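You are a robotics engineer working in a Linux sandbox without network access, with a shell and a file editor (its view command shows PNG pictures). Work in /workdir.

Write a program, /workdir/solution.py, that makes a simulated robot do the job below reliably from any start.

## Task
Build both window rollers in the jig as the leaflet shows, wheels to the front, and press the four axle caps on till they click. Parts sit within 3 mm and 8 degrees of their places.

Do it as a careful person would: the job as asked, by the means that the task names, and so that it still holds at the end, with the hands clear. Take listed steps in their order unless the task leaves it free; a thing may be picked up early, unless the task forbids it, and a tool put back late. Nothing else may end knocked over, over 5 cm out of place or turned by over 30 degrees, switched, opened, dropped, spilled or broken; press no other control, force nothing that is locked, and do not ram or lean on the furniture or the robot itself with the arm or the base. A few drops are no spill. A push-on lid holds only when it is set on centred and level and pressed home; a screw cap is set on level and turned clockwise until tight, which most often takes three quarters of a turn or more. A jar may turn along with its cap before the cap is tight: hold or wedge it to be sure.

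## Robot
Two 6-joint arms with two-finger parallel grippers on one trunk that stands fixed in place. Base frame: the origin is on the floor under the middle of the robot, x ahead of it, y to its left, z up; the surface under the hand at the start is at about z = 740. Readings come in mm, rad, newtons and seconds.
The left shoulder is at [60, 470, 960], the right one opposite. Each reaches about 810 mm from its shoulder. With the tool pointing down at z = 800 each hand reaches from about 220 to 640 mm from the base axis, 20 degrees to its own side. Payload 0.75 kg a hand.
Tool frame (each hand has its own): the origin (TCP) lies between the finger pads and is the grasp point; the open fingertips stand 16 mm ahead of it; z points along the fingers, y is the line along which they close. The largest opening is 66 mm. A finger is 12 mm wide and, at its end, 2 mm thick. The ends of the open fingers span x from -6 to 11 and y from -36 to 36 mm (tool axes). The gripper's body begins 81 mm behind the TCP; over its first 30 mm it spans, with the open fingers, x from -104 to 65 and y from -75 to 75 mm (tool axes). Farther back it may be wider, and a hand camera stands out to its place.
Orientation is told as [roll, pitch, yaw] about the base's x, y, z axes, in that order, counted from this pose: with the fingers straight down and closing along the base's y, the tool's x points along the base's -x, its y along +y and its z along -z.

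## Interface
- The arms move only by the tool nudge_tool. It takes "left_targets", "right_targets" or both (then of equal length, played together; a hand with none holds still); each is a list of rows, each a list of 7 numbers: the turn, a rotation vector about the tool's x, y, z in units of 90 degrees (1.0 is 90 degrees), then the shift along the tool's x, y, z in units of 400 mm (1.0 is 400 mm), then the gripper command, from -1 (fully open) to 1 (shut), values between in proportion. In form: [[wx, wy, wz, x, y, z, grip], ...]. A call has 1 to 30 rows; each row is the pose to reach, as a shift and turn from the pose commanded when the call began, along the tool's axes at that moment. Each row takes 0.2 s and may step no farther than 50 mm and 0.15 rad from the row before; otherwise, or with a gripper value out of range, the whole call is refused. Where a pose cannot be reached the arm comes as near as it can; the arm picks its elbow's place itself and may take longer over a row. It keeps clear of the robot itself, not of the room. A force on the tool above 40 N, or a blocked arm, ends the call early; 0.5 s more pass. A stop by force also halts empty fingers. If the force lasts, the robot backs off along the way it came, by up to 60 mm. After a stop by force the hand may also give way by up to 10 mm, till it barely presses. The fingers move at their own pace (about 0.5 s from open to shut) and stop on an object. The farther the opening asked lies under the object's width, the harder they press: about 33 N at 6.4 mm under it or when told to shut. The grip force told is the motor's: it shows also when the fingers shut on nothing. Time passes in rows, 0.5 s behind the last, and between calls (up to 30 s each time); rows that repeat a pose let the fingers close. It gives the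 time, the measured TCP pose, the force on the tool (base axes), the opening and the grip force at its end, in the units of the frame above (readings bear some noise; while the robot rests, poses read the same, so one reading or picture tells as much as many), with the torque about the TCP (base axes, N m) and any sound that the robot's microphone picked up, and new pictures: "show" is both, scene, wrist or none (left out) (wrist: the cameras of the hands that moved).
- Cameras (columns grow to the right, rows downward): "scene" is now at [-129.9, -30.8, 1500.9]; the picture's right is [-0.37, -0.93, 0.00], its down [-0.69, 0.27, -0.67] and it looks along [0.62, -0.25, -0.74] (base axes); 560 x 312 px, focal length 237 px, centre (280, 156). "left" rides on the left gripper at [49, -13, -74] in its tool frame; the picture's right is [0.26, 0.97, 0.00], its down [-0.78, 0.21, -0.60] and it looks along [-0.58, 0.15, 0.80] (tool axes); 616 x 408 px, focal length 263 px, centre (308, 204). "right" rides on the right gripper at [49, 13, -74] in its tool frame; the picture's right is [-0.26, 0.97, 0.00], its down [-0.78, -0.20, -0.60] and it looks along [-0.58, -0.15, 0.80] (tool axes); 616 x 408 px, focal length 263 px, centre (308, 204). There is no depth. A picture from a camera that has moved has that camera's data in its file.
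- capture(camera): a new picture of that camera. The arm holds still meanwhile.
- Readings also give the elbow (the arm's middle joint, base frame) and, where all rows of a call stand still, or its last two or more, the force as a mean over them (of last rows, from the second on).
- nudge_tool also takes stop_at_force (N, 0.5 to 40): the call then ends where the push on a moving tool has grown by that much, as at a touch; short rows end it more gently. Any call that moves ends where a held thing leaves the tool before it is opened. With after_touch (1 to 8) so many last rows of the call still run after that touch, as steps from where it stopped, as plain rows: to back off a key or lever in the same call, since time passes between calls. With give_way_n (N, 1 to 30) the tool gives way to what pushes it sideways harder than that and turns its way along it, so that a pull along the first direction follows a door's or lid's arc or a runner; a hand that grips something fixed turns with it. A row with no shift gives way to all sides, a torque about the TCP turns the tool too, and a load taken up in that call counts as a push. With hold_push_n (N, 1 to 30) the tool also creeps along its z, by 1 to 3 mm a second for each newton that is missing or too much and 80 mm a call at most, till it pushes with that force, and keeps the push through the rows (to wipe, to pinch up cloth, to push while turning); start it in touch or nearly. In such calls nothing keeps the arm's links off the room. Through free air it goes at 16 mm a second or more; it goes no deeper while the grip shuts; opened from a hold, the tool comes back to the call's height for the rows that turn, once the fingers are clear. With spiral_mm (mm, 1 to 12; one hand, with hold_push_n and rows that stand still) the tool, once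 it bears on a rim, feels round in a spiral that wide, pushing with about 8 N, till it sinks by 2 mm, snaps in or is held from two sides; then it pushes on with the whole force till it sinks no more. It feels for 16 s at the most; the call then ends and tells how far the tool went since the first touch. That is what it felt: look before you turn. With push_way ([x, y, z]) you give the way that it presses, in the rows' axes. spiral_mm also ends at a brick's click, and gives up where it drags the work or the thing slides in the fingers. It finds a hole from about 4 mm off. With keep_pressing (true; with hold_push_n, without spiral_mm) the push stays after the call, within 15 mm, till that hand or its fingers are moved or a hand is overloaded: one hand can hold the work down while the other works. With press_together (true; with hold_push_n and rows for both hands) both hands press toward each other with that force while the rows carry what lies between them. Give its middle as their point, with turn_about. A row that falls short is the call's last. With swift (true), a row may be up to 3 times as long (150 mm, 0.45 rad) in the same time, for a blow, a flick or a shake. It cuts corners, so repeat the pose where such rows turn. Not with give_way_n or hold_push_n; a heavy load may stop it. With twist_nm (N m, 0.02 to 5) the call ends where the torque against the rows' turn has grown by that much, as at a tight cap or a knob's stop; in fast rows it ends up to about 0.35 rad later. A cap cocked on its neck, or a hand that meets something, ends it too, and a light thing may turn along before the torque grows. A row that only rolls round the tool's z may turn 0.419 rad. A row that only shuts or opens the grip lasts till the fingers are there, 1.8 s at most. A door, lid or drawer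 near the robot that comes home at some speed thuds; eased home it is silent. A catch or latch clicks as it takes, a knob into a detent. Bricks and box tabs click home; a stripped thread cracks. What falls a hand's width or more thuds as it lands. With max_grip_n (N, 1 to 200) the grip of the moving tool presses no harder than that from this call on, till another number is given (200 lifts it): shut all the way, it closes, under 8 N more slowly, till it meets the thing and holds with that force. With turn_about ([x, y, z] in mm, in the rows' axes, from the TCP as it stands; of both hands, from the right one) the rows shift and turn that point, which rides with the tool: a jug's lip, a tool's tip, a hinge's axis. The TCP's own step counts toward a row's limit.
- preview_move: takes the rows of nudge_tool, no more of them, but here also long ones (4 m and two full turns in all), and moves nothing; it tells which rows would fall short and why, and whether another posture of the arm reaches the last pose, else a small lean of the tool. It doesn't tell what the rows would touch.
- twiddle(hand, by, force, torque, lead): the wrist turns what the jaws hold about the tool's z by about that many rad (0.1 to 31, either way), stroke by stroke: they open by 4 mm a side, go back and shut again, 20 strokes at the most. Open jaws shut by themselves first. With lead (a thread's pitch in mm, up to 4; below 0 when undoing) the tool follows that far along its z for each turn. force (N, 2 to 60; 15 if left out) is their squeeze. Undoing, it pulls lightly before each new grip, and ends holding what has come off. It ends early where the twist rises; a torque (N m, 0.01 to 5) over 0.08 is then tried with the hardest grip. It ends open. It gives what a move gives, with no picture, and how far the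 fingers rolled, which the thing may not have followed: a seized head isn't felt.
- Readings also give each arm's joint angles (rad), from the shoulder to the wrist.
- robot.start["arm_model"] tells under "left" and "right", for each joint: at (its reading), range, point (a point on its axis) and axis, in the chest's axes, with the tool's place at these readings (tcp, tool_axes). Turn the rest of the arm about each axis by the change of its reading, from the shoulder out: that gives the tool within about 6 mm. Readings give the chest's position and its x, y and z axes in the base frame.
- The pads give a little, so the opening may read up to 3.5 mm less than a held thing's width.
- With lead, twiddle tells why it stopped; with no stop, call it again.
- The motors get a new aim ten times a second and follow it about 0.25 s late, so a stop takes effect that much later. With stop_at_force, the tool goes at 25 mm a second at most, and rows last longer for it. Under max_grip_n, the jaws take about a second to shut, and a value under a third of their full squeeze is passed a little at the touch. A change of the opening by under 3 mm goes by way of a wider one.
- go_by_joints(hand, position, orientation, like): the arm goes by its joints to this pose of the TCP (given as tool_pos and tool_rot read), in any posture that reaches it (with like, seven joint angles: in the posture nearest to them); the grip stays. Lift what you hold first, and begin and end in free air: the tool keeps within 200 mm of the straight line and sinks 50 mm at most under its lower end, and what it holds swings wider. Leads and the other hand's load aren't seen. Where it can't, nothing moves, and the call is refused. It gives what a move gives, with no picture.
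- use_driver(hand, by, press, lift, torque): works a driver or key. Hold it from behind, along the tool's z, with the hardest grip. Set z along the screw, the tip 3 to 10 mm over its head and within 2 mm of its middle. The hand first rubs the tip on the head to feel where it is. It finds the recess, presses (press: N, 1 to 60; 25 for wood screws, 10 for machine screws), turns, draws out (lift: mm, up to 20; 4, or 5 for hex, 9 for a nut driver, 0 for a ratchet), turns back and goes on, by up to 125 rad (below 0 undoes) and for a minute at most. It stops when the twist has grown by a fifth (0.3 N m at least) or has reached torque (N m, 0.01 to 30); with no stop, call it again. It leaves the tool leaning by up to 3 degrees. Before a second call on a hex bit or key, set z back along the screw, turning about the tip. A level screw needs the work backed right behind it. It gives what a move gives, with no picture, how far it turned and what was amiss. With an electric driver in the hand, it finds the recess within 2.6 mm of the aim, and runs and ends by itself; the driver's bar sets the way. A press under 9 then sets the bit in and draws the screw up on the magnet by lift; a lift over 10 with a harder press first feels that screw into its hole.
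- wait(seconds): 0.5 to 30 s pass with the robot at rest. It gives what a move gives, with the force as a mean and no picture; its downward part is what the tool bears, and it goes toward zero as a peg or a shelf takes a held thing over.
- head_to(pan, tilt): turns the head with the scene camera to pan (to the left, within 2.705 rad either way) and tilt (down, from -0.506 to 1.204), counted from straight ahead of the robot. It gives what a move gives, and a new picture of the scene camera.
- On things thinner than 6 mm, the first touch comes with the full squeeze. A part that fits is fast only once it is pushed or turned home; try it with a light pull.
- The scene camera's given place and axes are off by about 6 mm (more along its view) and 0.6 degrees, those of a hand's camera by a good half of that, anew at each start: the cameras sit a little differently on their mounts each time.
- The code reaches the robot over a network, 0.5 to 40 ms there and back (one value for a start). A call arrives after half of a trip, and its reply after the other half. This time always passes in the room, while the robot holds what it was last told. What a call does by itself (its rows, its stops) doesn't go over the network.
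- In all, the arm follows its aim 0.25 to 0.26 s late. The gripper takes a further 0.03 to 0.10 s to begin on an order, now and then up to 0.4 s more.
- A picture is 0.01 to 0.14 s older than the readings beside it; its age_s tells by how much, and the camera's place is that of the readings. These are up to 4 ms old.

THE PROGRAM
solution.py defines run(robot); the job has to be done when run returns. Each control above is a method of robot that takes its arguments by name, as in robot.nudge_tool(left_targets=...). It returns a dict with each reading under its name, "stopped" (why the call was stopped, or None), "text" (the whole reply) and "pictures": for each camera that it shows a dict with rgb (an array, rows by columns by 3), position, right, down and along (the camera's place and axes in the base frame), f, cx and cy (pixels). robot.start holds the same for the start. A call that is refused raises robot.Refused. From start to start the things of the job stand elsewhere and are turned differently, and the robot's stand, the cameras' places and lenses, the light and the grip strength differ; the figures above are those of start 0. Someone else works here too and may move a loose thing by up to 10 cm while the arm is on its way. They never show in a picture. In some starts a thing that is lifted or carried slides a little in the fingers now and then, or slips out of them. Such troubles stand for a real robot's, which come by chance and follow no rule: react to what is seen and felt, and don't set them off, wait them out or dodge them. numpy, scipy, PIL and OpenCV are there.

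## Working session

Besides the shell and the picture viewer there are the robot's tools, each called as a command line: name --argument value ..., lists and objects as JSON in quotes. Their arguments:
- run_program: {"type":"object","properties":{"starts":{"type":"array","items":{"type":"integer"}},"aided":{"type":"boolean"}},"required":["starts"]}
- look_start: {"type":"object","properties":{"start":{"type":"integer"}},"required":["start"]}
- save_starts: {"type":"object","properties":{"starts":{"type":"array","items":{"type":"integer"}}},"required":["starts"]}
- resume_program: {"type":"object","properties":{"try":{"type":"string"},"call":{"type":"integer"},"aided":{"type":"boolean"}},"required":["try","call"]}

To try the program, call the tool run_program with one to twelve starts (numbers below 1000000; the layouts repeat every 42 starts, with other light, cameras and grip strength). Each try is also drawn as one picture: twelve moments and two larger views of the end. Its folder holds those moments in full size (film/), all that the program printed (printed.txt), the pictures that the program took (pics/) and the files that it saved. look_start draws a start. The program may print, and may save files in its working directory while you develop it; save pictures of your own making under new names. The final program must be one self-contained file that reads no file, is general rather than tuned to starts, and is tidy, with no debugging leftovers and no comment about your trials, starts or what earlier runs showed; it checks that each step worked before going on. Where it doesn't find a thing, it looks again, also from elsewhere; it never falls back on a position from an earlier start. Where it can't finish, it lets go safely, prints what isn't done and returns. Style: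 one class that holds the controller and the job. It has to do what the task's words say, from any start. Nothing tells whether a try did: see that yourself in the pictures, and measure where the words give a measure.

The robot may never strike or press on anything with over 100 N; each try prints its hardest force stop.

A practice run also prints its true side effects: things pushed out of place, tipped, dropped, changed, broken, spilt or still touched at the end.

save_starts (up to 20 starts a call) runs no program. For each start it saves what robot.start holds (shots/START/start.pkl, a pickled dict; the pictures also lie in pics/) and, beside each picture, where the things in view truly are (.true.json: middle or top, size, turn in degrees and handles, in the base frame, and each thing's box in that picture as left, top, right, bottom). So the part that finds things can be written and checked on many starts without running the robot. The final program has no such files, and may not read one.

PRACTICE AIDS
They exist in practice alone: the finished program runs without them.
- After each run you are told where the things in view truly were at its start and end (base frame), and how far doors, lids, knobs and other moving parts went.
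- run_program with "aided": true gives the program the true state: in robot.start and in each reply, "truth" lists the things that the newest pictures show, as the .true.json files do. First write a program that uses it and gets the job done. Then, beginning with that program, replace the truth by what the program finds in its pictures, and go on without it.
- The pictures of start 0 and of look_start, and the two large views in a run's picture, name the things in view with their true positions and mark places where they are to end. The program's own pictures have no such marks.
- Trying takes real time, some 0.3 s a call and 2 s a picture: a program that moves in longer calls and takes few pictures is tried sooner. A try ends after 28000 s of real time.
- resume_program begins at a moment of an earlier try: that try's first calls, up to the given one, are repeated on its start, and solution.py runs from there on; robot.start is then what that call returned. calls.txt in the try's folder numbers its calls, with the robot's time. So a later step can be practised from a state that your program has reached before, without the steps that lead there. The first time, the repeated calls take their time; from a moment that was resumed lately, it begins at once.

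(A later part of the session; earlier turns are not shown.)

```bash
cd /workdir && cat src/job.py
```

```text
SLACK = np.array([0.7, 0.7, 0.7, 0.004, 0.004, 0.004])
ARM_SPREAD = np.r_[np.radians([1, 0.8, 0.8, 3, 2.5, 2.5]), 5, 4, 3, SLACK, 2.6, 2.6, 5, 0.005, 0.005, 0.005]
STIFFNESS = np.array([43.0, 265.0, 227.0, 10.0, 37.0, 10.4])
MOUNT = {hand: frame(Rotation.from_matrix([[side * 0.2559, -0.7757, -0.5769], [0.9667, side * 0.2053, side * 0.1528],
                                           [0, -0.5967, 0.8024]]).as_matrix(), [48.56, -side * 12.9, -73.5])
         for hand, side in zip(HANDS, (1, -1))}
WIDE, CARRY = 66.0, 66.0
OUTLOOKS = (((-60, 60), (-160, 60), (-170, 250), (-50, 210), (90, 290)), ((-80, 0), (-160, -40), (-160, -180), (-10, -180)))


class RollerBuilder:
    """Builds both rollers, with one Kalman filter over the arms' errors and the poses of all things.

    A step that does not work out raises RuntimeError; the hand is then freed and the step planned anew.
    """

    def __init__(self, robot):
        self.robot, self.reading, self.chance = robot, robot.start, np.random.default_rng(0)
        self.clicks, self.mishaps, self.troubled = 0, 0, False
        self.arms = [SimpleNamespace(name=hand, slot=slice(21 * k, 21 * k + 21), error=np.zeros(21), aim=None,
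                                     opening=WIDE, load=None, play=np.zeros((2, 6)), seen_from=np.zeros(6), parked=False,
                                     calibrated=False)
                     for k, hand in enumerate(HANDS)]
        self.spread = np.diag(np.tile(ARM_SPREAD, 2) ** 2)
        self.things, self.jig, self.lost_at, self.failures = [], None, np.array([400.0, 0.0, TABLE]), []

    # What is believed about the arms and the things.

    def joints(self, arm):
        return read_joints(self.reading, arm.name)

    def tool(self, arm, q=None):
        """Where the tool truly is at these joint readings."""
        pose = forward(arm.name, (self.joints(arm) if q is None else q) + arm.error[:6])[0]
        return shifted(pose, arm.error[9:15] + np.r_[arm.error[6:9], 0, 0, 0])

    def joints_for(self, arm, pose):
        return inverse(arm.name, shifted(pose, -arm.error[9:15] - np.r_[arm.error[6:9], 0, 0, 0])) - arm.error[:6]

    def posture(self, arm, pose):
        q = self.joints_for(arm, pose)
        if not np.isfinite(q).all():
            raise RuntimeError('the %s arm cannot reach' % arm.name)
        return q

    def mount(self, arm):
        return MOUNT[arm.name] @ frame(turn(arm.error[18:]), arm.error[15:18])

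    def new_thing(self, kind, shape, pose, spread, holder=None, on=None):
        size = len(self.spread)
        self.spread = np.pad(self.spread, (0, 6))
        thing = SimpleNamespace(kind=kind, shape=shape, slot=slice(size, size + 6), seat=None, misses=0, score=0.0)
        self.believe(thing, pose, spread, holder, on)
        return thing

    def believe(self, thing, pose, spread, holder=None, on=None):
        """Starts afresh with a thing's pose: in the tool's axes if it has a holder, tied to the thing it is on."""
        thing.pose, thing.holder = pose, holder
        tie = lever(pose[:3, 3] - on.pose[:3, 3]) if on else np.zeros((6, 6))
        self.spread[thing.slot] = tie @ self.spread[(on or thing).slot]
        self.spread[:, thing.slot] = self.spread[:, (on or thing).slot] @ tie.T
        self.loosen(thing, spread)

    def loosen(self, thing, spread):
        self.spread[thing.slot, thing.slot] += np.diag(np.square(spread))

    def expect(self, arm, thing):
        """A thing's pose in the camera's axes, and how it changes with everything that is uncertain."""
        slopes, own, eye = np.zeros((6, len(self.spread))), np.zeros((6, 21)), self.mount(arm)
        if not thing.holder:
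            q, point = self.joints(arm), thing.pose[:3, 3]
            tool = self.tool(arm, q)
            eye = tool @ eye
            own[:, :15] = np.c_[jacobian(arm.name, q + arm.error[:6], point), np.eye(6, 3), lever(point - tool[:3, 3])]
        pose, back = np.linalg.inv(eye) @ thing.pose, np.kron(np.eye(2), eye[:3, :3].T)
        slopes[:, thing.slot], slopes[:, arm.slot] = back, -back @ own - np.pad(lever(pose[:3, 3]), ((0, 0), (15, 0)))
        return pose, slopes

    def hiding(self, arm, view, thing):
        """The shapes that may hide a thing, with their poses in the camera's axes."""
        places = [(other, (np.linalg.inv(self.mount(arm)) if other.holder else view.back) @ other.pose)
                  for other in [thing] + self.things]
        way = places[0][1][:3, 3] / np.linalg.norm(places[0][1][:3, 3])
        return [(other.shape, place) for other, place in places
                if other is not thing and (other is not self.jig or self.is_loose(thing))
                and np.linalg.norm(np.cross(place[:3, 3], way)) < thing.shape.radius + other.shape.radius + 10]

    def sight(self, arm, view, thing, start=None):
        """Matches a thing in a picture, by a search or from a start; the fit tells whether it is good."""
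        pose, slopes = self.expect(arm, thing)
        spread = slopes @ self.spread @ slopes.T + bias(thing.shape, pose)
        if start is None:
            fit = match(view, thing.shape, pose, spread, self.hiding(arm, view, thing), thing.kind != 'fingers')
        else:
            fit = refine(view, thing.shape, pose, spread, twist_between(pose, start), self.hiding(arm, view, thing))
        if fit:
            fit.slopes, fit.expected, fit.good = slopes, spread, fit.score > 0.38 and fit.surprise < 6
        return fit

    def locate(self, arm, view, things):
        """Matches still things as one shape, which is harder to mistake than any of them, for the camera's pose."""
        sets = [visible_edges(view, thing.shape, view.back @ thing.pose, self.hiding(arm, view, thing), 0.01, False)
                for thing in things]
        middle = np.vstack([edges.points for edges in sets]).mean(0)
        pose, slopes = self.expect(arm, things[0])
        slopes, scene, pose = lever(middle - pose[:3, 3]) @ slopes, merged(sets, middle), frame(np.eye(3), middle)
        spread = slopes @ self.spread @ slopes.T + np.diag(np.repeat([0.3, 0.002], 3) ** 2)
        fit = match(view, scene, pose, spread, tries=3)
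        if fit and fit.score < 0.6:
            other = match(view, scene, pose, spread + np.diag(np.repeat([4, 0.02], 3) ** 2), tries=3)
            if other and other.score > max(0.5, fit.score + 0.08):
                self.spread[arm.slot, arm.slot] += np.diag((0.5 * ARM_SPREAD) ** 2)
                fit = other
        return fit.pose @ np.linalg.inv(pose) @ view.back if fit and fit.score > 0.45 else None

    def learn(self, fit):
        gain = self.spread @ fit.slopes.T @ np.linalg.inv(fit.expected)
        self.spread = self.spread - gain @ (fit.expected - fit.spread) @ gain.T
        self.spread = (self.spread + self.spread.T) / 2
        step = gain @ fit.twist
        for arm in self.arms:
            arm.error = arm.error + step[arm.slot]
        for thing in self.things:
            thing.pose = shifted(thing.pose, step[thing.slot])

    def picture(self, arm):
        """A new picture of the hand's camera; what was learnt about the last posture alone fades."""
        self.drive(arm, [arm.aim], show='wrist')
        view, q = prepare(self.reading['pictures'][arm.name]), self.joints(arm)
        view.mask = finger_mask(view, self.mount(arm), self.reading[arm.name + '_grip_width'])
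        kept = 0.99 * np.exp(-np.linalg.norm((q - arm.seen_from) * (2, 2, 2, 1, 1, 1)) / 1.5)
        slack = slice(arm.slot.start + 9, arm.slot.start + 15)
        arm.error[9:15] *= kept
        self.spread[slack] *= kept
        self.spread[:, slack] *= kept
        self.spread[slack, slack] += np.diag((1 - kept ** 2) * SLACK ** 2)
        arm.seen_from = q
        view.back = np.linalg.inv(self.tool(arm) @ self.mount(arm))
        return view

    def recognise(self, arm, view, thing, start):
        """The fit of a known thing; one that is free to move is given up for a better fit close by."""
        fit = start is not None and self.sight(arm, view, thing, start)
        if not fit or not fit.good or fit.score < 0.55:
            fit = self.sight(arm, view, thing)
        if fit and not thing.seat and not thing.holder:
            rival = match(view, thing.shape, fit.pose, doubt_on_bench(view, thing.kind, 3), self.hiding(arm, view, thing))
            if rival and rival.score > max(0.5, fit.good * (fit.score + 0.04)):
                turning = 0.05 * (len(thing.shape.boxes) > 0)
                self.loosen(thing, [5, 5, 4, 0.1, 0.1, 0.1] if is_fallen(thing) else [5, 5, 0, 0, 0, turning])
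                fit = self.sight(arm, view, thing, rival.pose)
        return fit

    def look(self, arm, view=None):
        """Matches all things near the camera, the plainest first, and looks for those that are missing."""
        view = view or self.picture(arm)
        shown = [thing for thing in self.things if not thing.holder and self.in_view(arm, view, thing)]
        shown.sort(key=lambda thing: ('plate', 'wheel', 'spacer', 'cap', 'housing', 'jig').index(thing.kind))
        back = self.locate(arm, view, shown) if len(shown) > 1 else None
        for thing in self.things:
            thing.score = 0.0
        for thing in shown + [arm.load] * bool(arm.load):
            fit = self.recognise(arm, view, thing, None if back is None or thing.holder else back @ thing.pose)
            if fit and fit.good:
                self.learn(fit)
                thing.misses, thing.score = 0, fit.score
            elif fit and fit.edges.share > 0.6:
                thing.misses += 1
        self.things = [thing for thing in self.things if thing.misses < 2 or not self.is_loose(thing)]
        view.back = np.linalg.inv(self.tool(arm) @ self.mount(arm))
        for thing in sorted(filter(self.is_loose, self.things), key=lambda thing: (thing.shape.radius, thing.score)):
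            if any(other is not thing and not other.holder and overlaps(other, thing) for other in self.things):
                self.forget(thing)
        self.discover(arm, view, [kind for kind in KINDS if self.missing(kind)])
        return view

    def in_view(self, arm, view, thing):
        pose = view.back @ thing.pose
        return (np.linalg.norm(pose[:3, 3]) < (560 if thing is self.jig else 450)
                and visible_edges(view, thing.shape, pose, self.hiding(arm, view, thing), 4.0).share > 0.2)

    def forget(self, thing):
        self.things = [other for other in self.things if other is not thing]

    def lose(self, thing, pose):
        """Gives up a thing, which is to be sought anew around this pose."""
        self.forget(thing)
        self.lost_at = np.r_[pose[:2, 3], TABLE + 15]

    def is_loose(self, thing):
        return thing is not self.jig and not thing.seat and not thing.holder

    def missing(self, kind):
        return sum(thing.kind == kind for thing in self.things) < (4 if kind in ('wheel', 'cap') else 2)

    def bench_in(self, view, cell):
        """A grid on the bench, its pixels, and which of them show; notes the wood's colour in the view."""
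        (near, far), (right, left) = BENCH_AREA
        grid = np.moveaxis(np.mgrid[near:far:cell, right:left:cell, 5:6], 0, -1)[:, :, 0]
        places, eye = apply(self.jig.pose, grid), np.linalg.inv(view.back @ self.jig.pose)[:3, 3]
        points = apply(view.back, places)
        pixels = project(view, points)
        shown = (points[..., 2] > 20) & (pixels > 0).all(-1) & (pixels < view.size - 1).all(-1)
        shown &= ~lookup(view.mask, pixels) & (np.linalg.norm(points, axis=-1) < min(560, 2.2 * eye[2]))
        coarse = grid[::5, ::5]
        hidden = covered(BENCH, eye, coarse.reshape(-1, 3), 0).reshape(coarse.shape[:2])
        shown &= ~hidden.repeat(5, 0).repeat(5, 1)[:len(grid), :grid.shape[1]]
        bare = shown & (lookup(self.reliefs()[1], places[..., 1::-1] + (900, 0)) == 0)
        view.wood = np.median(lookup(view.colour, pixels[bare]) if bare.any() else view.colour[~view.mask], 0)
        return places, pixels, shown

    def discover(self, arm, view, kinds, cell=1.5):
        """Adds the parts of these kinds that the picture shows standing on the bench where nothing was known to be."""
        back, (places, pixels, usable) = view.back, self.bench_in(view, cell) if kinds else (None,) * 3
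        for kind in kinds:
            usable &= lookup(self.reliefs()[1], places[..., 1::-1] + (900, 0)) == 0
            if usable.sum() < 1000:
                return
            turns, radius = KINDS[kind].turns, SHAPES[kind].radius
            yaws = np.arange(0, np.pi, max(0.13, 5 / radius)) if turns <= 2 else [0.0]
            fits = [best_way_round(view, kind, back @ flat(*places[cell_at][:2], TABLE, yaw), 3.0)
                    for cell_at, yaw in patches(view, pixels, usable, kind, cell, yaws)]
            for fit in sorted(filter(None, fits), key=lambda fit: -fit.score):
                if fit.score > 0.53 and fit.edges.share > 0.65 and self.missing(kind):
                    self.add(arm, view, kind, fit)

    def clue(self, arm, view, kind):
        """Notes in a view the edges and colours that no known thing explains, and where a part may then be."""
        places, pixels, shown = self.bench_in(view, 1.5)
        plain, bench = np.ones(view.mask.shape, np.float32), np.zeros(view.mask.shape, np.uint8)
        view.tint = tint(view, kind) * ~view.mask
        for thing in filter(lambda thing: not thing.holder, self.things):
            edges = visible_edges(view, thing.shape, view.back @ thing.pose, self.hiding(arm, view, thing), 1.0)
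            for pixel in edges.pixels.round().astype(int):
                cv2.circle(plain, pixel.tolist(), 2, 0.25, -1)
            if edges.count and thing.kind == kind:
                cv2.fillConvexPoly(view.tint, cv2.convexHull(edges.pixels.round().astype(np.int32)), 0.0)
        bench[tuple(pixels[shown].astype(int).T[::-1])] = 1
        size = SHAPES[kind].radius ** 0.5 * view.f / (np.linalg.inv(view.back)[2, 3] - TABLE)
        blob = cv2.GaussianBlur(view.tint, (0, 0), size) - cv2.GaussianBlur(view.tint, (0, 0), 4 * size)
        view.odds = (np.maximum(blob, 0).astype(float) ** 2 + 1e-6) * cv2.dilate(bench, np.ones((7, 7)))
        novel = view.fields[1] * np.maximum(plain, cv2.dilate(view.tint, np.ones((5, 5)))) * ~view.mask
        view.novel = [np.hypot(1, blur / 1.5) * (cv2.GaussianBlur(novel.real, (0, 0), blur) + 1j * cv2.GaussianBlur(novel.imag, (0, 0), blur))
                      for blur in (0.5 * size, 0.25 * size, 0.8)]
        return view

    def add(self, arm, view, kind, fit):
        """Takes a thing that was found standing on the bench into the filter."""
        pose, eye = np.linalg.inv(view.back) @ fit.pose, np.linalg.inv(view.back)[:3, 3]
        place = eye + (pose[:3, 3] - eye) * (TABLE - eye[2]) / (pose[2, 3] - eye[2])
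        turning = 0.001 if kind in ('wheel', 'cap') else 0.1
        thing = self.new_thing(kind, SHAPES[kind], flat(*place, yaw_of(pose)), [30, 30, 0.1, 0.001, 0.001, turning])
< truncated lines 255-553 >
...; gives that arm and its view, or nothing if neither gets there."""
        for arm in sorted(self.arms, key=lambda arm: np.linalg.norm(spot - SHOULDER[arm.name]) + 150 * arm.parked):
            view = self.look_at(arm, spot, distance)
            if view:
                return [(arm, self.look(arm, view))]
        return []

    def hunt(self, kind, spot):
        """Looks at a spot from several sides for a part that has fallen and may lie any way up."""
        seen, shape = [], SHAPES[kind]
        for shift, distance in (((0, 0, 0), 170), ((-25, 30, 0), 110), ((-25, -30, 0), 130)):
            seen += self.inspect(spot + shift + self.chance.normal(0, 5, 3), distance) if self.missing(kind) else []
        if seen and self.missing(kind):
            clues = [self.clue(arm, view, kind) for arm, view in seen]
            pose = unearth(clues, shape, self.things, self.reliefs()[0], self.chance)
            if pose is not None:
                if KINDS[kind].two_faced and pose[2, 2] < 0.5 * pose[0, 2]:
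                    pose = pose @ frame(about(0, np.pi), shape.height * UP)
                self.things.append(self.new_thing(kind, shape, pose, [1.5, 1.5, 2, 0.06, 0.06, 0.06], on=self.jig))

    def search(self, kind):
        """Looks over the bench until no part of a kind is missing: for one that stands, then for a fallen one."""
        middle = self.jig.pose[:3, 3]
        spots = [self.lost_at, middle + 15 * UP] + [middle + (x, y, 0) for side in OUTLOOKS for x, y in side]
        spots.sort(key=lambda spot: np.linalg.norm(spot - self.lost_at))
        for spot in spots:
            if self.missing(kind):
                self.inspect(spot, 200)
        for spot in spots:
            self.hunt(kind, spot)

    # Taking a part and putting it down.

    def miss(self, arm, goal, height, point):
        return apply(goal, point[None])[0] + height * UP - apply(self.tool(arm), point[None])[0]

    def sink(self, arm, goal, height, point, pace=8.0, free=True):
        """Takes a point of the tool to that height over its goal, and tells at which height it has come to rest."""
        self.slide(arm, point, apply(goal, point[None])[0] + height * UP, pace=pace, free=free)
        return -self.miss(arm, goal, 0, point)[2]

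    def confirm(self, arm, part):
        """Looks at a loose part before it is taken, and makes sure which way round it lies."""
        view = self.look(arm)
        fit = best_way_round(view, part.kind, view.back @ part.pose, 1.0)
        known = any(thing is part for thing in self.things)
        if not known or not part.score or not fit or abs(yaw_of(np.linalg.inv(view.back @ part.pose) @ fit.pose)) > 1:
            self.lose(part, part.pose)
            self.discover(arm, view, [part.kind])
            raise RuntimeError('a %s is not where it was seen' % part.kind)

    def straddle(self, arm, goal, leeway):
        """Lowers the open fingers to a pose, within their own plane, and tells whether they have come near enough."""
        up = UP - goal[2, 1] * goal[:3, 1]
        over = {height: frame(goal[:3, :3], goal[:3, 3] + height * (up / up[2] - UP)) for height in (17, 11)}
        self.poise(arm, over[17], 17, level_at=0)
        self.sink(arm, over[11], 11, TIP)
        any(self.sink(arm, goal, height, TIP, free=False) < 1.3 for height in (0.3, 0, 0))
        axes = np.array([np.cross(goal[:3, 1], up), goal[:3, 1], up])
        return (np.abs(axes @ self.miss(arm, goal, -0.3, TIP)) < leeway * np.array([2.0, 2.5, 1.7])).all()

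    def pick(self, plan):
        arm, part, grip = plan.arm, plan.part, plan.grip
        arm.opening = WIDE
        self.fly(arm, self.posture(arm, raised(part.pose @ plan.take, CARRY)))
        self.confirm(arm, part)
        self.poise(arm, part.pose @ plan.take, 32)
        self.confirm(arm, part)
        self.set_opening(arm, grip.opening)
        for leeway in (1.0, 1.2, 1.6):
            goal = part.pose @ plan.take
            if self.straddle(arm, goal, leeway):
                break
            self.spread[arm.slot, arm.slot][9:12, 9:12] += 2 * np.eye(3)
            self.look(arm)
        else:
            raise RuntimeError('the fingers did not get down to the %s' % part.kind)
        width = self.set_opening(arm, 0)
        if not max(grip.width - 4.5, 0.4) < width < grip.width + 2:
            raise RuntimeError('the %s is not in the fingers' % part.kind)
        held = np.linalg.inv(self.tool(arm)) @ part.pose
        held[1, 3] -= apply(held @ plan.take, TIP[None])[0, 1]
        self.believe(part, held, [0.8, 0.4, 0.6, 0.02, 0.03, 0.03], arm)
        arm.load, arm.width, arm.source = part, width, goal
        self.rise(arm, max(40, tip_height(goal) + 25))
        self.look_holding(arm)

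    def holds(self, arm):
        return self.reading[arm.name + '_grip_width'] > arm.width - min(4, arm.width / 2)

    def look_holding(self, arm):
        """Looks at the load and what lies under it; a load that has slid in the fingers is sought anew."""
        load = arm.load
        self.loosen(load, [0.3, 0.1, 0.3, 0.005, 0.01, 0.005])
        view = self.look(arm)
        if not self.holds(arm):
            raise RuntimeError('the %s slipped out' % load.kind)
        if not load.score:
            self.loosen(load, [2.5, 0.5, 2.5, 0.05, 0.15, 0.05])
            self.look(arm, view)
        if not load.score:
            raise RuntimeError('the %s cannot be seen in the fingers' % load.kind)

    def goal_of(self, plan):
        """The tool's pose with its load at the target, as both are believed to be now."""
        target, held = plan.seat.on.pose @ plan.seat.pose if plan.seat else plan.goal, plan.part.pose
        step = 2 * np.pi / KINDS[plan.part.kind].turns
        spin = step * np.round(yaw_of(np.linalg.inv(target) @ plan.put @ held) / step)
        return target @ flat(0, 0, 0, spin) @ np.linalg.inv(held)

    def align(self, plan, entry):
        """Brings the load to just over its entry, by sight."""
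        arm, part = plan.arm, plan.part
        for attempt in range(4):
            self.poise(arm, self.goal_of(plan), entry + 11, part.pose[:3, 3], entry)
            self.look_holding(arm)
            goal = raised(self.goal_of(plan), entry)
            gap = twist_between(self.tool(arm, np.r_[self.posture(arm, goal)[:3], self.joints(arm)[3:]]), goal)
            if np.linalg.norm(gap[3:]) < max(0.6 / part.shape.radius, 0.012):
                break
        self.lower(plan, entry + 6.5, True)
        self.look_holding(arm)
        self.lower(plan, entry + 2.5, True)

    def lower(self, plan, height, free=False):
        return self.sink(plan.arm, self.goal_of(plan), height, plan.part.pose[:3, 3], 4, free)

    def press(self, arm, point, clicks):
        """Presses straight down with a point of the tool, harder and harder, until there have been so many clicks."""
        q, rest = self.joints(arm), arm.aim
        give = -jacobian(arm.name, q + arm.error[:6], apply(self.tool(arm), point[None])[0])[2] / 1000 / STIFFNESS
        for force in (4, 7, 10, 13, 16, 20):
            if self.clicks < clicks:
                self.glide(arm, [rest + force * give], 6)
        self.glide(arm, [0.65 * rest + 0.35 * arm.aim], 15)
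        return self.clicks >= clicks

    def insert(self, plan):
        """Lowers the load from over its entry into its seat, and tells whether it got there."""
        facts, clicks, point = KINDS[plan.part.kind], self.clicks + 1, plan.part.pose[:3, 3]
        for target in (max(facts.entry - 5.5, facts.release - 1), facts.release - 1.5, facts.release - 1.5):
            height = self.lower(plan, target)
            aside = np.linalg.norm(self.miss(plan.arm, self.goal_of(plan), 0, point)[:2])
            if height > facts.entry - 0.6 or aside > 2.6:
                return False
            if plan.part.kind == 'cap':
                return self.press(plan.arm, point, clicks)
            if height + max(0, aside - 1.2) < facts.home:
                return True
        return False

    def release(self, plan):
        """Lets go; fingers that reach in between the wheels and the wall open only a little, lest they wedge."""
        arm, part = plan.arm, plan.part
        fingers = apply(self.tool(arm), finger_points(plan.grip.width + 5))
        deep = plan.seat and part.kind == 'spacer' and clearance(self.reliefs()[0], fingers) < 0.5
        part.pose, part.seat, arm.load = self.tool(arm) @ part.pose, plan.seat, None
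        if plan.seat:
            self.believe(part, self.seated_pose(part), [0.7, 0.7, 2.5, 0.04, 0.04, 0.02], on=plan.seat.on)
        else:
            self.believe(part, flat(*part.pose[:2, 3], TABLE, yaw_of(part.pose)), [1.5, 1.5, 0.1, 0.001, 0.001, 0.03])
        self.set_opening(arm, arm.width + 3.3 if deep else plan.grip.width + 5)
        self.rise(arm, CARRY)
        self.set_opening(arm, WIDE)
        return self.look(arm)

    def seated_pose(self, part):
        step, target = 2 * np.pi / KINDS[part.kind].turns, part.seat.on.pose @ part.seat.pose
        return target @ flat(0, 0, 0, step * np.round(yaw_of(np.linalg.inv(target) @ part.pose) / step))

    def place(self, plan):
        arm, part = plan.arm, plan.part
        self.rise(arm, CARRY)
        self.fly(arm, self.posture(arm, raised(plan.put, min(CARRY, CARRY + 8 - tip_height(plan.put)))))
        self.look_holding(arm)
        if not plan.seat:
            if clearance(self.reliefs()[1], apply(plan.goal, part.shape.points)) < -2:
                raise RuntimeError('something lies where the %s was to be put down' % part.kind)
            self.poise(arm, self.goal_of(plan), 12, part.pose[:3, 3], 0)
            self.lower(plan, 1)
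            self.lower(plan, -2)
            return self.release(plan)
        for attempt in range(4):
            self.align(plan, KINDS[part.kind].entry)
            if self.insert(plan) and self.holds(arm):
                return self.check_seat(arm, self.release(plan), part)
        raise RuntimeError('the %s does not go in' % part.kind)

    def sits(self, arm, view, part):
        """Whether a part shows in its seat, or a cap has clicked and stayed; if not, it is where it was last seen."""
        seen = part.pose
        self.believe(part, self.seated_pose(part), [0.5, 0.5, 0.3, 0.004, 0.004, 0.01], on=part.seat.on)
        fit = self.sight(arm, view, part)
        if part.kind == 'cap':
            if self.clicks >= sum(thing.kind == 'cap' and not self.is_loose(thing) for thing in self.things):
                return True
        elif fit and fit.surprise < 4 and fit.score > max(0.38, part.score - 0.12):
            self.learn(fit)
            return True
        self.believe(part, seen, [2, 2, 3, 0.06, 0.06, 0.04], on=part.seat.on)
        return False

    def has_landed(self, part, seat):
        """Whether a part that has fallen sits in this seat."""
        for arm, view in self.inspect(part.pose[:3, 3], 70) if is_near(part, seat) else ():
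            part.seat = seat
            if not self.sits(arm, view, part):
                part.seat = None
        return part.seat is seat

    def check_seat(self, arm, view, part):
        """Makes sure that a part sits, from elsewhere too if need be; one that does not is to be taken anew."""
        for distance in (70, 110, None):
            if self.sits(arm, view, part):
                return
            other = distance and self.look_at(arm, self.seated_pose(part)[:3, 3], distance)
            view = self.look(arm, other) if other else view
        part.seat = None
        if not part.score:
            self.lose(part, part.pose)
        raise RuntimeError('the %s does not sit right' % part.kind)

    # The job.

    def free_hand(self, arm):
        """After a mishap: puts a load back where it was taken, and gets the hand up and open."""
        load, arm.load = arm.load, None
        if load:
            self.lose(load, self.tool(arm) @ load.pose)
            if self.set_opening(arm, 0) > 1.2:
                self.rise(arm, CARRY + 12)
                self.fly(arm, self.posture(arm, raised(arm.source, CARRY)))
                self.poise(arm, arm.source, 12, level_at=0)
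                self.sink(arm, arm.source, 0, TIP, 4, False)
                self.lose(load, arm.source)
        self.set_opening(arm, self.reading[arm.name + '_grip_width'] + 6)
        self.rise(arm, CARRY + 12)
        self.set_opening(arm, WIDE)
        self.sync(arm, self.joints(arm))

    def attempt(self, step, *arguments):
        """Takes a step with free hands, and tells whether it worked."""
        try:
            for arm in self.arms:
                if self.troubled and not arm.parked:
                    self.free_hand(arm)
            self.troubled = False
            step(*arguments)
        except (RuntimeError, ValueError) as mishap:
            print('That did not work:', mishap)
            self.troubled, self.mishaps = True, self.mishaps + 1
        return not self.troubled

    def move_part(self, kind, seats):
        """Takes one part of a kind to one of these seats, or to a better place for that."""
        self.search(kind)
        parts = [thing for thing in self.things if thing.kind == kind and self.is_loose(thing)]
        if not parts:
            raise RuntimeError('no %s was found' % kind)
        parts = list(filter(is_fallen, parts))[:1] or parts
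        if any(self.has_landed(parts[0], seat) for seat in seats):
            return
        plan = self.plan(kind, parts, seats)
        self.failures.append(plan.grip)
        self.pick(plan)
        self.place(plan)
        self.failures.pop()

    def fill(self, kind):
        """One step of the leaflet: a part of this kind goes to each of its seats. Tells how many stay empty."""
        facts, self.mishaps, self.failures = KINDS[kind], 0, []
        seats = [SimpleNamespace(on=thing, pose=pose) for thing in self.things
                 if thing.kind == facts.on and not self.is_loose(thing) for pose in facts.seats]
        for attempt in range(4 * len(seats) + 8):
            if seats and self.mishaps < 10:
                self.attempt(self.move_part, kind, seats)
            seats = [seat for seat in seats if not any(thing.seat is seat for thing in self.things)]
        return len(seats)

    def assemble(self):
        """Follows the leaflet as far as it can, and tells what is not done."""
        if not any(self.attempt(self.survey) for attempt in range(3)):
            return 'the jig was not found, so nothing is built'
        for kind in KINDS:
            empty = self.fill(kind)
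            if empty:
                return '%d of the %ss, and all that comes after them in the leaflet' % (empty, kind)
        return None

    def build(self):
        undone = self.assemble()
        for arm in self.arms:
            any(self.attempt(self.park, arm) for attempt in range(3))
        print('Not done: ' + undone if undone else 'Both rollers are built.')


def run(robot):
    RollerBuilder(robot).build()
```

```bash
cd /workdir && sed -n 250,556p src/job.py
```

```text
        """Takes a thing that was found standing on the bench into the filter."""
        pose, eye = np.linalg.inv(view.back) @ fit.pose, np.linalg.inv(view.back)[:3, 3]
        place = eye + (pose[:3, 3] - eye) * (TABLE - eye[2]) / (pose[2, 3] - eye[2])
        turning = 0.001 if kind in ('wheel', 'cap') else 0.1
        thing = self.new_thing(kind, SHAPES[kind], flat(*place, yaw_of(pose)), [30, 30, 0.1, 0.001, 0.001, turning])
        self.things.append(thing)
        fit = self.sight(arm, view, thing, fit.pose)
        if fit and fit.good and not any(overlaps(other, thing) for other in self.things[:-1] if not other.holder):
            self.learn(fit)
            thing.score = fit.score
            view.back = np.linalg.inv(self.tool(arm) @ self.mount(arm))
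            return thing
        return self.forget(thing)

    def reliefs(self, without=None):
        placed = [(thing.shape, thing.pose) for thing in self.things if not thing.holder and thing is not without]
        return relief(placed + [(BENCH, self.jig.pose if self.jig else flat(470, -100, TABLE))])

    # Moving the arms.

    def call(self, name, **arguments):
        try:
            self.reading = getattr(self.robot, name)(**arguments)
        except self.robot.Refused as refusal:
            raise RuntimeError(str(refusal)) from refusal
        for sounds in re.findall('heard:.*', self.reading['text']):
            self.clicks += sounds.count('snap') - sounds.count('pop')

    def sync(self, arm, q):
        """Goes by the joints, after which the arm's aim is known exactly."""
        pose, like = forward(arm.name, q)[0], np.insert(q * SENSE[arm.name], 2, 0)
        self.call('go_by_joints', hand=arm.name, position=pose[:3, 3].tolist(), like=like.tolist(),
                  orientation=Rotation.from_matrix(pose[:3, :3] @ DOWN).as_euler('xyz').tolist())
        arm.aim = q

    def drive(self, arm, aims, **options):
        """Sends joint aims as rows."""
        for first in range(0, len(aims), 20):
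            batch = np.array(aims[first:first + 20])
            steps = np.linalg.inv(forward(arm.name, arm.aim)[0]) @ forward(arm.name, batch)[0]
            rows = np.c_[turn_of(steps[:, :3, :3]) / (np.pi / 2), steps[:, :3, 3] / 400,
                         np.full(len(batch), 1 - 2 * arm.opening / WIDE)]
            self.call('nudge_tool', **{arm.name + '_targets': rows.tolist()}, **options)
            arm.aim = batch[-1]
            if self.reading['stopped'] or 'out of reach' in self.reading['text']:
                arm.aim = self.joints(arm)
                raise RuntimeError('the %s arm was stopped: %s' % (arm.name, self.reading['stopped'] or 'out of reach'))

    def glide(self, arm, aims, pace=40.0):
        """Eases the aim along a path of joint aims, at up to pace millimetres a row."""
        aims = np.vstack([arm.aim, aims])
        poses = forward(arm.name, aims)[0]
        shifts = np.linalg.norm(np.diff(poses[:, :3, 3], axis=0), axis=1) / pace
        turns = np.linalg.norm(turn_of(poses[1:, :3, :3] @ np.swapaxes(poses[:-1, :3, :3], 1, 2)), axis=1) / 0.125
        length = np.r_[0, np.cumsum(np.max([shifts, turns, np.abs(np.diff(aims, axis=0)).max(1) / 0.2], 0) + 1e-9)]
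        count = int(length[-1]) + 4
        speeds = np.minimum(1, 0.4 * np.arange(1, count + 1)) * np.r_[np.ones(count - 3), 0.6, 0.25, 0.05]
        marks = np.r_[np.cumsum(speeds) / speeds.sum(), 1] * length[-1]
        self.drive(arm, np.stack([np.interp(marks, length, column) for column in aims.T], 1))

    def follow(self, arm, path, pace=40.0, free=True):
        """Leads the joints' readings along a path, aiming past it by what friction holds back."""
        ahead, back = friction_lag(arm.name, path[1:])
        ways, lag = np.diff(path, axis=0), path[0] - arm.aim
        lags = np.where(ways > 1e-6, ahead + arm.play[0], np.where(ways < -1e-6, back + arm.play[1], lag))
        self.glide(arm, np.stack([path[:-1] - lags, path[1:] - lags], 1).reshape(-1, 6), pace)
        if free:
            surprise = np.clip(self.joints(arm) - path[-1], -0.008, 0.008) * (0.8, 0.8, 0.8, 0.3, 0.3, 0.3)
            arm.play = np.clip(arm.play + surprise * [ways[-1] > 1e-6, ways[-1] < -1e-6], -0.02, 0.02)

    def slide(self, arm, point, goal, wrist=None, pace=15.0, free=True):
        """Takes a point of the tool straight to a goal with the three large joints, while the wrist goes to its angles."""
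        q = self.joints(arm)
        start, path = apply(self.tool(arm, q), point[None])[0], [q]
        count = 1 + int(np.linalg.norm(goal - start) / 12)
        for share in np.arange(1, count + 1) / count:
            q = np.r_[q[:3], path[0][3:] + (0 if wrist is None else share * (wrist - path[0][3:]))]
            for _ in range(3):
                now = apply(self.tool(arm, q), point[None])[0]
                slopes = jacobian(arm.name, q + arm.error[:6], now)[:3, :3]
                q = q + np.r_[np.linalg.solve(slopes, start + share * (goal - start) - now), 0, 0, 0]
            path.append(q)
        if not 0.3 < q[2] < 3:
            raise RuntimeError('the %s arm cannot reach' % arm.name)
        self.follow(arm, np.array(path), pace, free)

    def poise(self, arm, goal, height, point=TIP, level_at=None):
        """Brings the tool over a pose, turned so that it will have that pose's axes at the height level_at."""
        wrist = self.posture(arm, raised(goal, height if level_at is None else level_at))[3:]
        self.slide(arm, point, apply(goal, point[None])[0] + height * UP, wrist)

    def rise(self, arm, height):
        """Lifts the fingertips straight to this height over the bench."""
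        tool = self.tool(arm)
        tip = apply(tool, TIP[None])[0]
        lift = TABLE + height - tip[2]
        wrist = self.joints_for(arm, raised(tool, lift))[3:]
        if lift > 1:
            self.slide(arm, TIP, tip + lift * UP, wrist if np.isfinite(wrist).all() else None, free=False)

    def set_opening(self, arm, opening):
        arm.opening = min(opening, WIDE)
        self.drive(arm, [arm.aim] * 3)
        return self.reading[arm.name + '_grip_width']

    def routes(self, arm, goal):
        """Joint paths to a posture, low ones first; those that keep a load level come before the others."""
        start, share = self.joints(arm), np.linspace(0, 1, 41)
        first, last = self.tool(arm, start), self.tool(arm, goal)
        swing = np.arctan2(last[1, 1], last[0, 1]) - np.arctan2(first[1, 1], first[0, 1])
        bump = np.minimum(1, 1.6 * np.sin(np.pi * share))
        for back, lift in ((0, 0), (0, 30), (0, 70), (60, 30), (0, 130), (120, 70), (0, 200)):
            way = ramp(share, 0.1, 0.9) if lift > 30 or back else share
            for angle in swing + np.array([0, -2, 2]) * np.pi:
                rest = turn_of(about(2, -angle) @ last[:3, :3] @ first[:3, :3].T)
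                rots = about(2, way * angle) @ Rotation.from_rotvec(np.outer(way, rest)).as_matrix() @ first[:3, :3]
                line = first[:3, 3] + np.outer(way, last[:3, 3] - first[:3, 3]) + np.outer(bump, (-back, 0, lift))
                path = self.joints_for(arm, frame(rots, line))
                if np.isfinite(awkwardness(path[1:-1])).all() and np.abs(np.diff(path, axis=0)).max() < 0.3:
                    yield path
            yield start + np.outer(way, goal - start) + np.outer(bump, [0, -lift - back, 1.5 * back, 0, 0, 0]) / 550

    def fly(self, arm, goal, parking=False):
        """Moves to a posture by the first route that is clear, after the other arm has made room."""
        for other in self.arms:
            if other is not arm and not other.parked and not parking:
                self.park(other)
        maps, best = self.reliefs(), (np.inf, None)
        own = finger_points(self.reading[arm.name + '_grip_width'])
        if arm.load:
            own = np.vstack([own, apply(arm.load.pose, arm.load.shape.points[::5])])
        for path in self.routes(arm, goal):
            tools = self.tool(arm, path)
            points = np.concatenate([apply(tools, own), body_points(arm.name, path, tools)], 1)
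            tight, wide = clearance(maps[1], points), clearance(maps[2], points)
            if tight.min() > min(6, tight[0] - 1, tight[-1] - 1):
                best = min(best, ((wide < 10).sum(), path), key=lambda item: item[0])
            if not best[0]:
                break
        if best[1] is None:
            raise RuntimeError('no clear way for the %s arm' % arm.name)
        arm.parked = False
        self.follow(arm, best[1])
        arm.parked = parking

    def park(self, arm):
        rest = inverse(arm.name, frame(DOWN, SHOULDER[arm.name] + (270, 0, 70)))
        self.fly(arm, np.r_[rest[:5], np.clip(self.joints(arm)[5], -2, 2)], parking=True)

    # Planning.

    def costs(self, arm, kind, holds, poses, maps, seated=False):
        """For each pose of a part and each grip (held so): the least cost over its symmetry, and that tool pose.

        All grips are listed twice, for the wrist rolled either way, since a load stays level while it keeps to one.
        """
        facts = KINDS[kind]
        spins = flat(0, 0, 0, np.arange(facts.turns) * 2 * np.pi / facts.turns)
        tools = poses[:, None, None] @ spins @ holds[:, None]
        openings = np.array([grip.width + 5 if seated else grip.opening for grip in facts.grips])
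        q = self.joints_for(arm, tools)
        cost = np.maximum(awkwardness(q), awkwardness(self.joints_for(arm, raised(tools, CARRY))))
        for some in np.array_split(np.argwhere(np.isfinite(cost)), 1 + cost.size // 8000):
            at = tuple(some.T)
            fingers = apply(tools[at], finger_points(openings[at[1]]))
            body = np.concatenate([body_points(arm.name, q[at], tools[at]),
                                   apply(raised(tools[at], 30), finger_points(WIDE)[::3])], 1)
            clear = (clearance(maps[0], fingers) > 0) & (clearance(maps[1], body) > 5)
            close = 0.5 * (clearance(maps[1], fingers) < 0) + 1.5 * (clearance(maps[2], body) < 9)
            cost[at] += np.where(clear, close, np.inf)
        cost += 4 * ramp(-tools[..., 2, 0], 0.3, 0.8)  # A camera under the hand sees little.
        cost = np.hstack([cost + 0.4 * np.fmax(0, side * q[..., 5]) for side in (-1, 1)])
        return cost.min(2), np.take_along_axis(np.hstack([tools, tools]), cost.argmin(2)[..., None, None, None], 2)[:, :, 0]

    def free_spots(self, part, maps):
        """Poses on the bench where a part can be put down to be taken anew."""
        turns = KINDS[part.kind].turns
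        x, y, yaw = np.mgrid[-195:50:30, -225:260:30, 0:2 * np.pi / turns:np.pi / 6].reshape(3, -1)
        spots = self.jig.pose @ flat(x, y, 0, yaw)
        points = apply(spots, part.shape.points[::4] * (1, 1, 0))
        on_bench = (points[..., :2] - self.jig.pose[:2, 3] > np.array(BENCH_AREA)[:, 0] + 22).all((1, 2))
        return spots[on_bench & (clearance(maps[2], points) > -2)]

    def plan(self, kind, parts, seats):
        """The cheapest next move of a part: straight to a seat, or to a spot from which it can get there."""
        facts, maps, plans = KINDS[kind], self.reliefs(parts[0] if is_fallen(parts[0]) else None), []
        extra = np.tile([grip.cost + sum(grip.width == bad.width and np.exp(-np.linalg.norm(grip.pose - bad.pose) / 5)
                                         for bad in self.failures) for grip in facts.grips], 2)
        final = extra + np.tile([np.inf if grip.lean > STEEP else 0 for grip in facts.grips], 2)
        holds = np.array([grip.pose for grip in facts.grips])
        rests = np.array([tipped(SHAPES[kind], grip) for grip in facts.grips]) @ holds
        sources = np.array([part.pose for part in parts])
        goals = raised(np.array([seat.on.pose @ seat.pose for seat in seats]), facts.release)
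        takes = [self.costs(arm, kind, holds, sources, maps) for arm in self.arms]
        puts = [self.costs(arm, kind, holds, goals, maps, True) for arm in self.arms]

        def consider(cost, number, part, grip, tool, seat=None):
            arm, way = self.arms[number], (2 * facts.grips)[grip]
            plans.append(SimpleNamespace(cost=cost + 0.3 * arm.parked, arm=arm, part=parts[part], grip=way, seat=seat,
                                         take=np.linalg.inv(sources[part]) @ takes[number][1][part, grip],
                                         put=tool, goal=tool @ np.linalg.inv(way.pose)))

        for number in (0, 1):
            total = takes[number][0][:, None] + puts[number][0] + final
            part, seat, grip = np.unravel_index(total.argmin(), total.shape)
            consider(total.min(), number, part, grip, puts[number][1][seat, grip], seats[seat])
        for part in range(len(parts)) if min(plan.cost for plan in plans) > 3 else ():
            maps = self.reliefs(parts[part])
            spots = self.free_spots(parts[part], maps)
            stops = [self.costs(arm, kind, rests, spots, maps) for arm in self.arms]
            onward = np.min([(stop[0] + put[0].min(0) + final).min(1) for stop, put in zip(stops, puts)], 0)
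            for number in (0, 1):
                total = takes[number][0][part] + stops[number][0] + extra + np.minimum(onward, 20)[:, None] + 1.5
                spot, grip = np.unravel_index(total.argmin(), total.shape)
                consider(total.min(), number, part, grip, stops[number][1][spot, grip])
        best = min(plans, key=lambda plan: plan.cost)
        if not np.isfinite(best.cost):
            self.lose(parts[0], sources[0])
            raise RuntimeError('no way to take a %s' % kind)
        return best

    # Finding the jig and the parts.

    def handiest(self, arm, own, point, margin):
        """The best posture that brings a point of the tool to a place and keeps clear by a margin, if there is one."""
        rots = leaning(*np.mgrid[0:2 * np.pi:np.pi / 12, 0.1:0.75:0.1].reshape(2, -1))
        tools = frame(rots, point - rots @ own)
        q = self.joints_for(arm, tools)
        cost = awkwardness(q) + 0.3 * np.abs(q - self.joints(arm)).sum(1) + 4 * (1 + rots[:, 2, 2])
        q, tools, cost = (each[np.isfinite(cost)] for each in (q, tools, cost))
        points = np.concatenate([apply(tools, finger_points(WIDE)), body_points(arm.name, q, tools)], 1)
        cost[clearance(self.reliefs()[2], points) < margin] = np.inf
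        return q[cost.argmin()] if np.isfinite(cost).any() else None

    def look_at(self, arm, point, distance):
        """Takes a picture of a point from about that far beyond the fingers, if the arm can."""
        q = self.handiest(arm, (-0.2 * distance, 0, distance), point, 20)
        if q is None:
            return None
        arm.opening = WIDE
        self.fly(arm, q)
        view = self.picture(arm)
        if not arm.calibrated:
            self.calibrate(arm, view)
        return view

    def calibrate(self, arm, view):
        """Finds the camera's place on the hand from how it sees the open fingers."""
        fingers = self.new_thing('fingers', finger_shape(WIDE), np.eye(4), [0.2, 0.2, 0.3, 0.002, 0.002, 0.002], arm)
        fit = self.sight(arm, view, fingers)
        if fit and fit.good:
            self.learn(fit)
            arm.calibrated = True
            view.mask = finger_mask(view, self.mount(arm), WIDE)
            view.back = np.linalg.inv(self.tool(arm) @ self.mount(arm))

    def find_jig(self, view, around, step, spread):
        """The best fit of the jig in a picture, sought from a grid of places."""
        axes = np.kron(np.eye(2), view.back[:3, :3])
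        fits = [match(view, SHAPES['jig'], view.back @ around @ flat(x, y, 0), axes @ np.diag(spread) ** 2 @ axes.T)
                for x, y in step * np.mgrid[-1:2, -2:3].reshape(2, -1).T]
        return max((fit for fit in fits if fit and fit.edges.share > 0.5 and fit.score > 0.42),
                   key=lambda fit: fit.score, default=None)

    def spot_jig(self):
        """Finds roughly where the jig stands, which tells where the bench and the leaflet are."""
        for x, y in ((560, 20), (510, -70), (510, 70)):
            for arm in self.arms:
                view = self.look_at(arm, np.array([x, y, TABLE]), 290)
                fit = view and self.find_jig(view, flat(530, 0, TABLE), 65, [18, 18, 10, 0.05, 0.05, 0.06])
                if fit:
                    self.jig = SimpleNamespace(pose=flat(*(np.linalg.inv(view.back) @ fit.pose)[:2, 3], TABLE))
                    return self.look(arm, view)
        raise RuntimeError('the jig was not found')

    def measure_jig(self):
        """Measures the jig from near by, with a camera whose place is known from the parts around it."""
        rough = self.jig.pose
        for distance in (170, 140, 220):
            for arm in sorted(self.arms, key=lambda arm: arm.parked):
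                view = self.look_at(arm, rough[:3, 3], distance)
                fit = view and self.find_jig(self.look(arm, view), rough, 14, [7, 7, 1.5, 0.006, 0.006, 0.03])
                jig = fit and fit.score > 0.5 and self.add(arm, view, 'jig', fit)
                if jig:
                    self.jig = jig
                    return
        raise RuntimeError('the jig could not be measured')

    def survey(self):
        """Finds the parts and the jig, and brings both cameras into agreement with them."""
        self.spread, self.things, self.jig = np.diag(np.tile(ARM_SPREAD, 2) ** 2), [], None
        for arm in self.arms:
            arm.error, arm.calibrated = np.zeros(21), False
            self.sync(arm, self.joints(arm))
        self.spot_jig()
        for arm, spots in zip(self.arms, OUTLOOKS):
            for x, y in spots:
                view = self.look_at(arm, self.jig.pose[:3, 3] + (x, y, 0), 220)
                if view:
                    self.look(arm, view)
        self.measure_jig()

    def inspect(self, spot, distance):
        """Looks at a spot with the nearer hand; gives that arm and its view, or nothing if neither gets there."""
        for arm in sorted(self.arms, key=lambda arm: np.linalg.norm(spot - SHOULDER[arm.name]) + 150 * arm.parked):
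            view = self.look_at(arm, spot, distance)
            if view:
```

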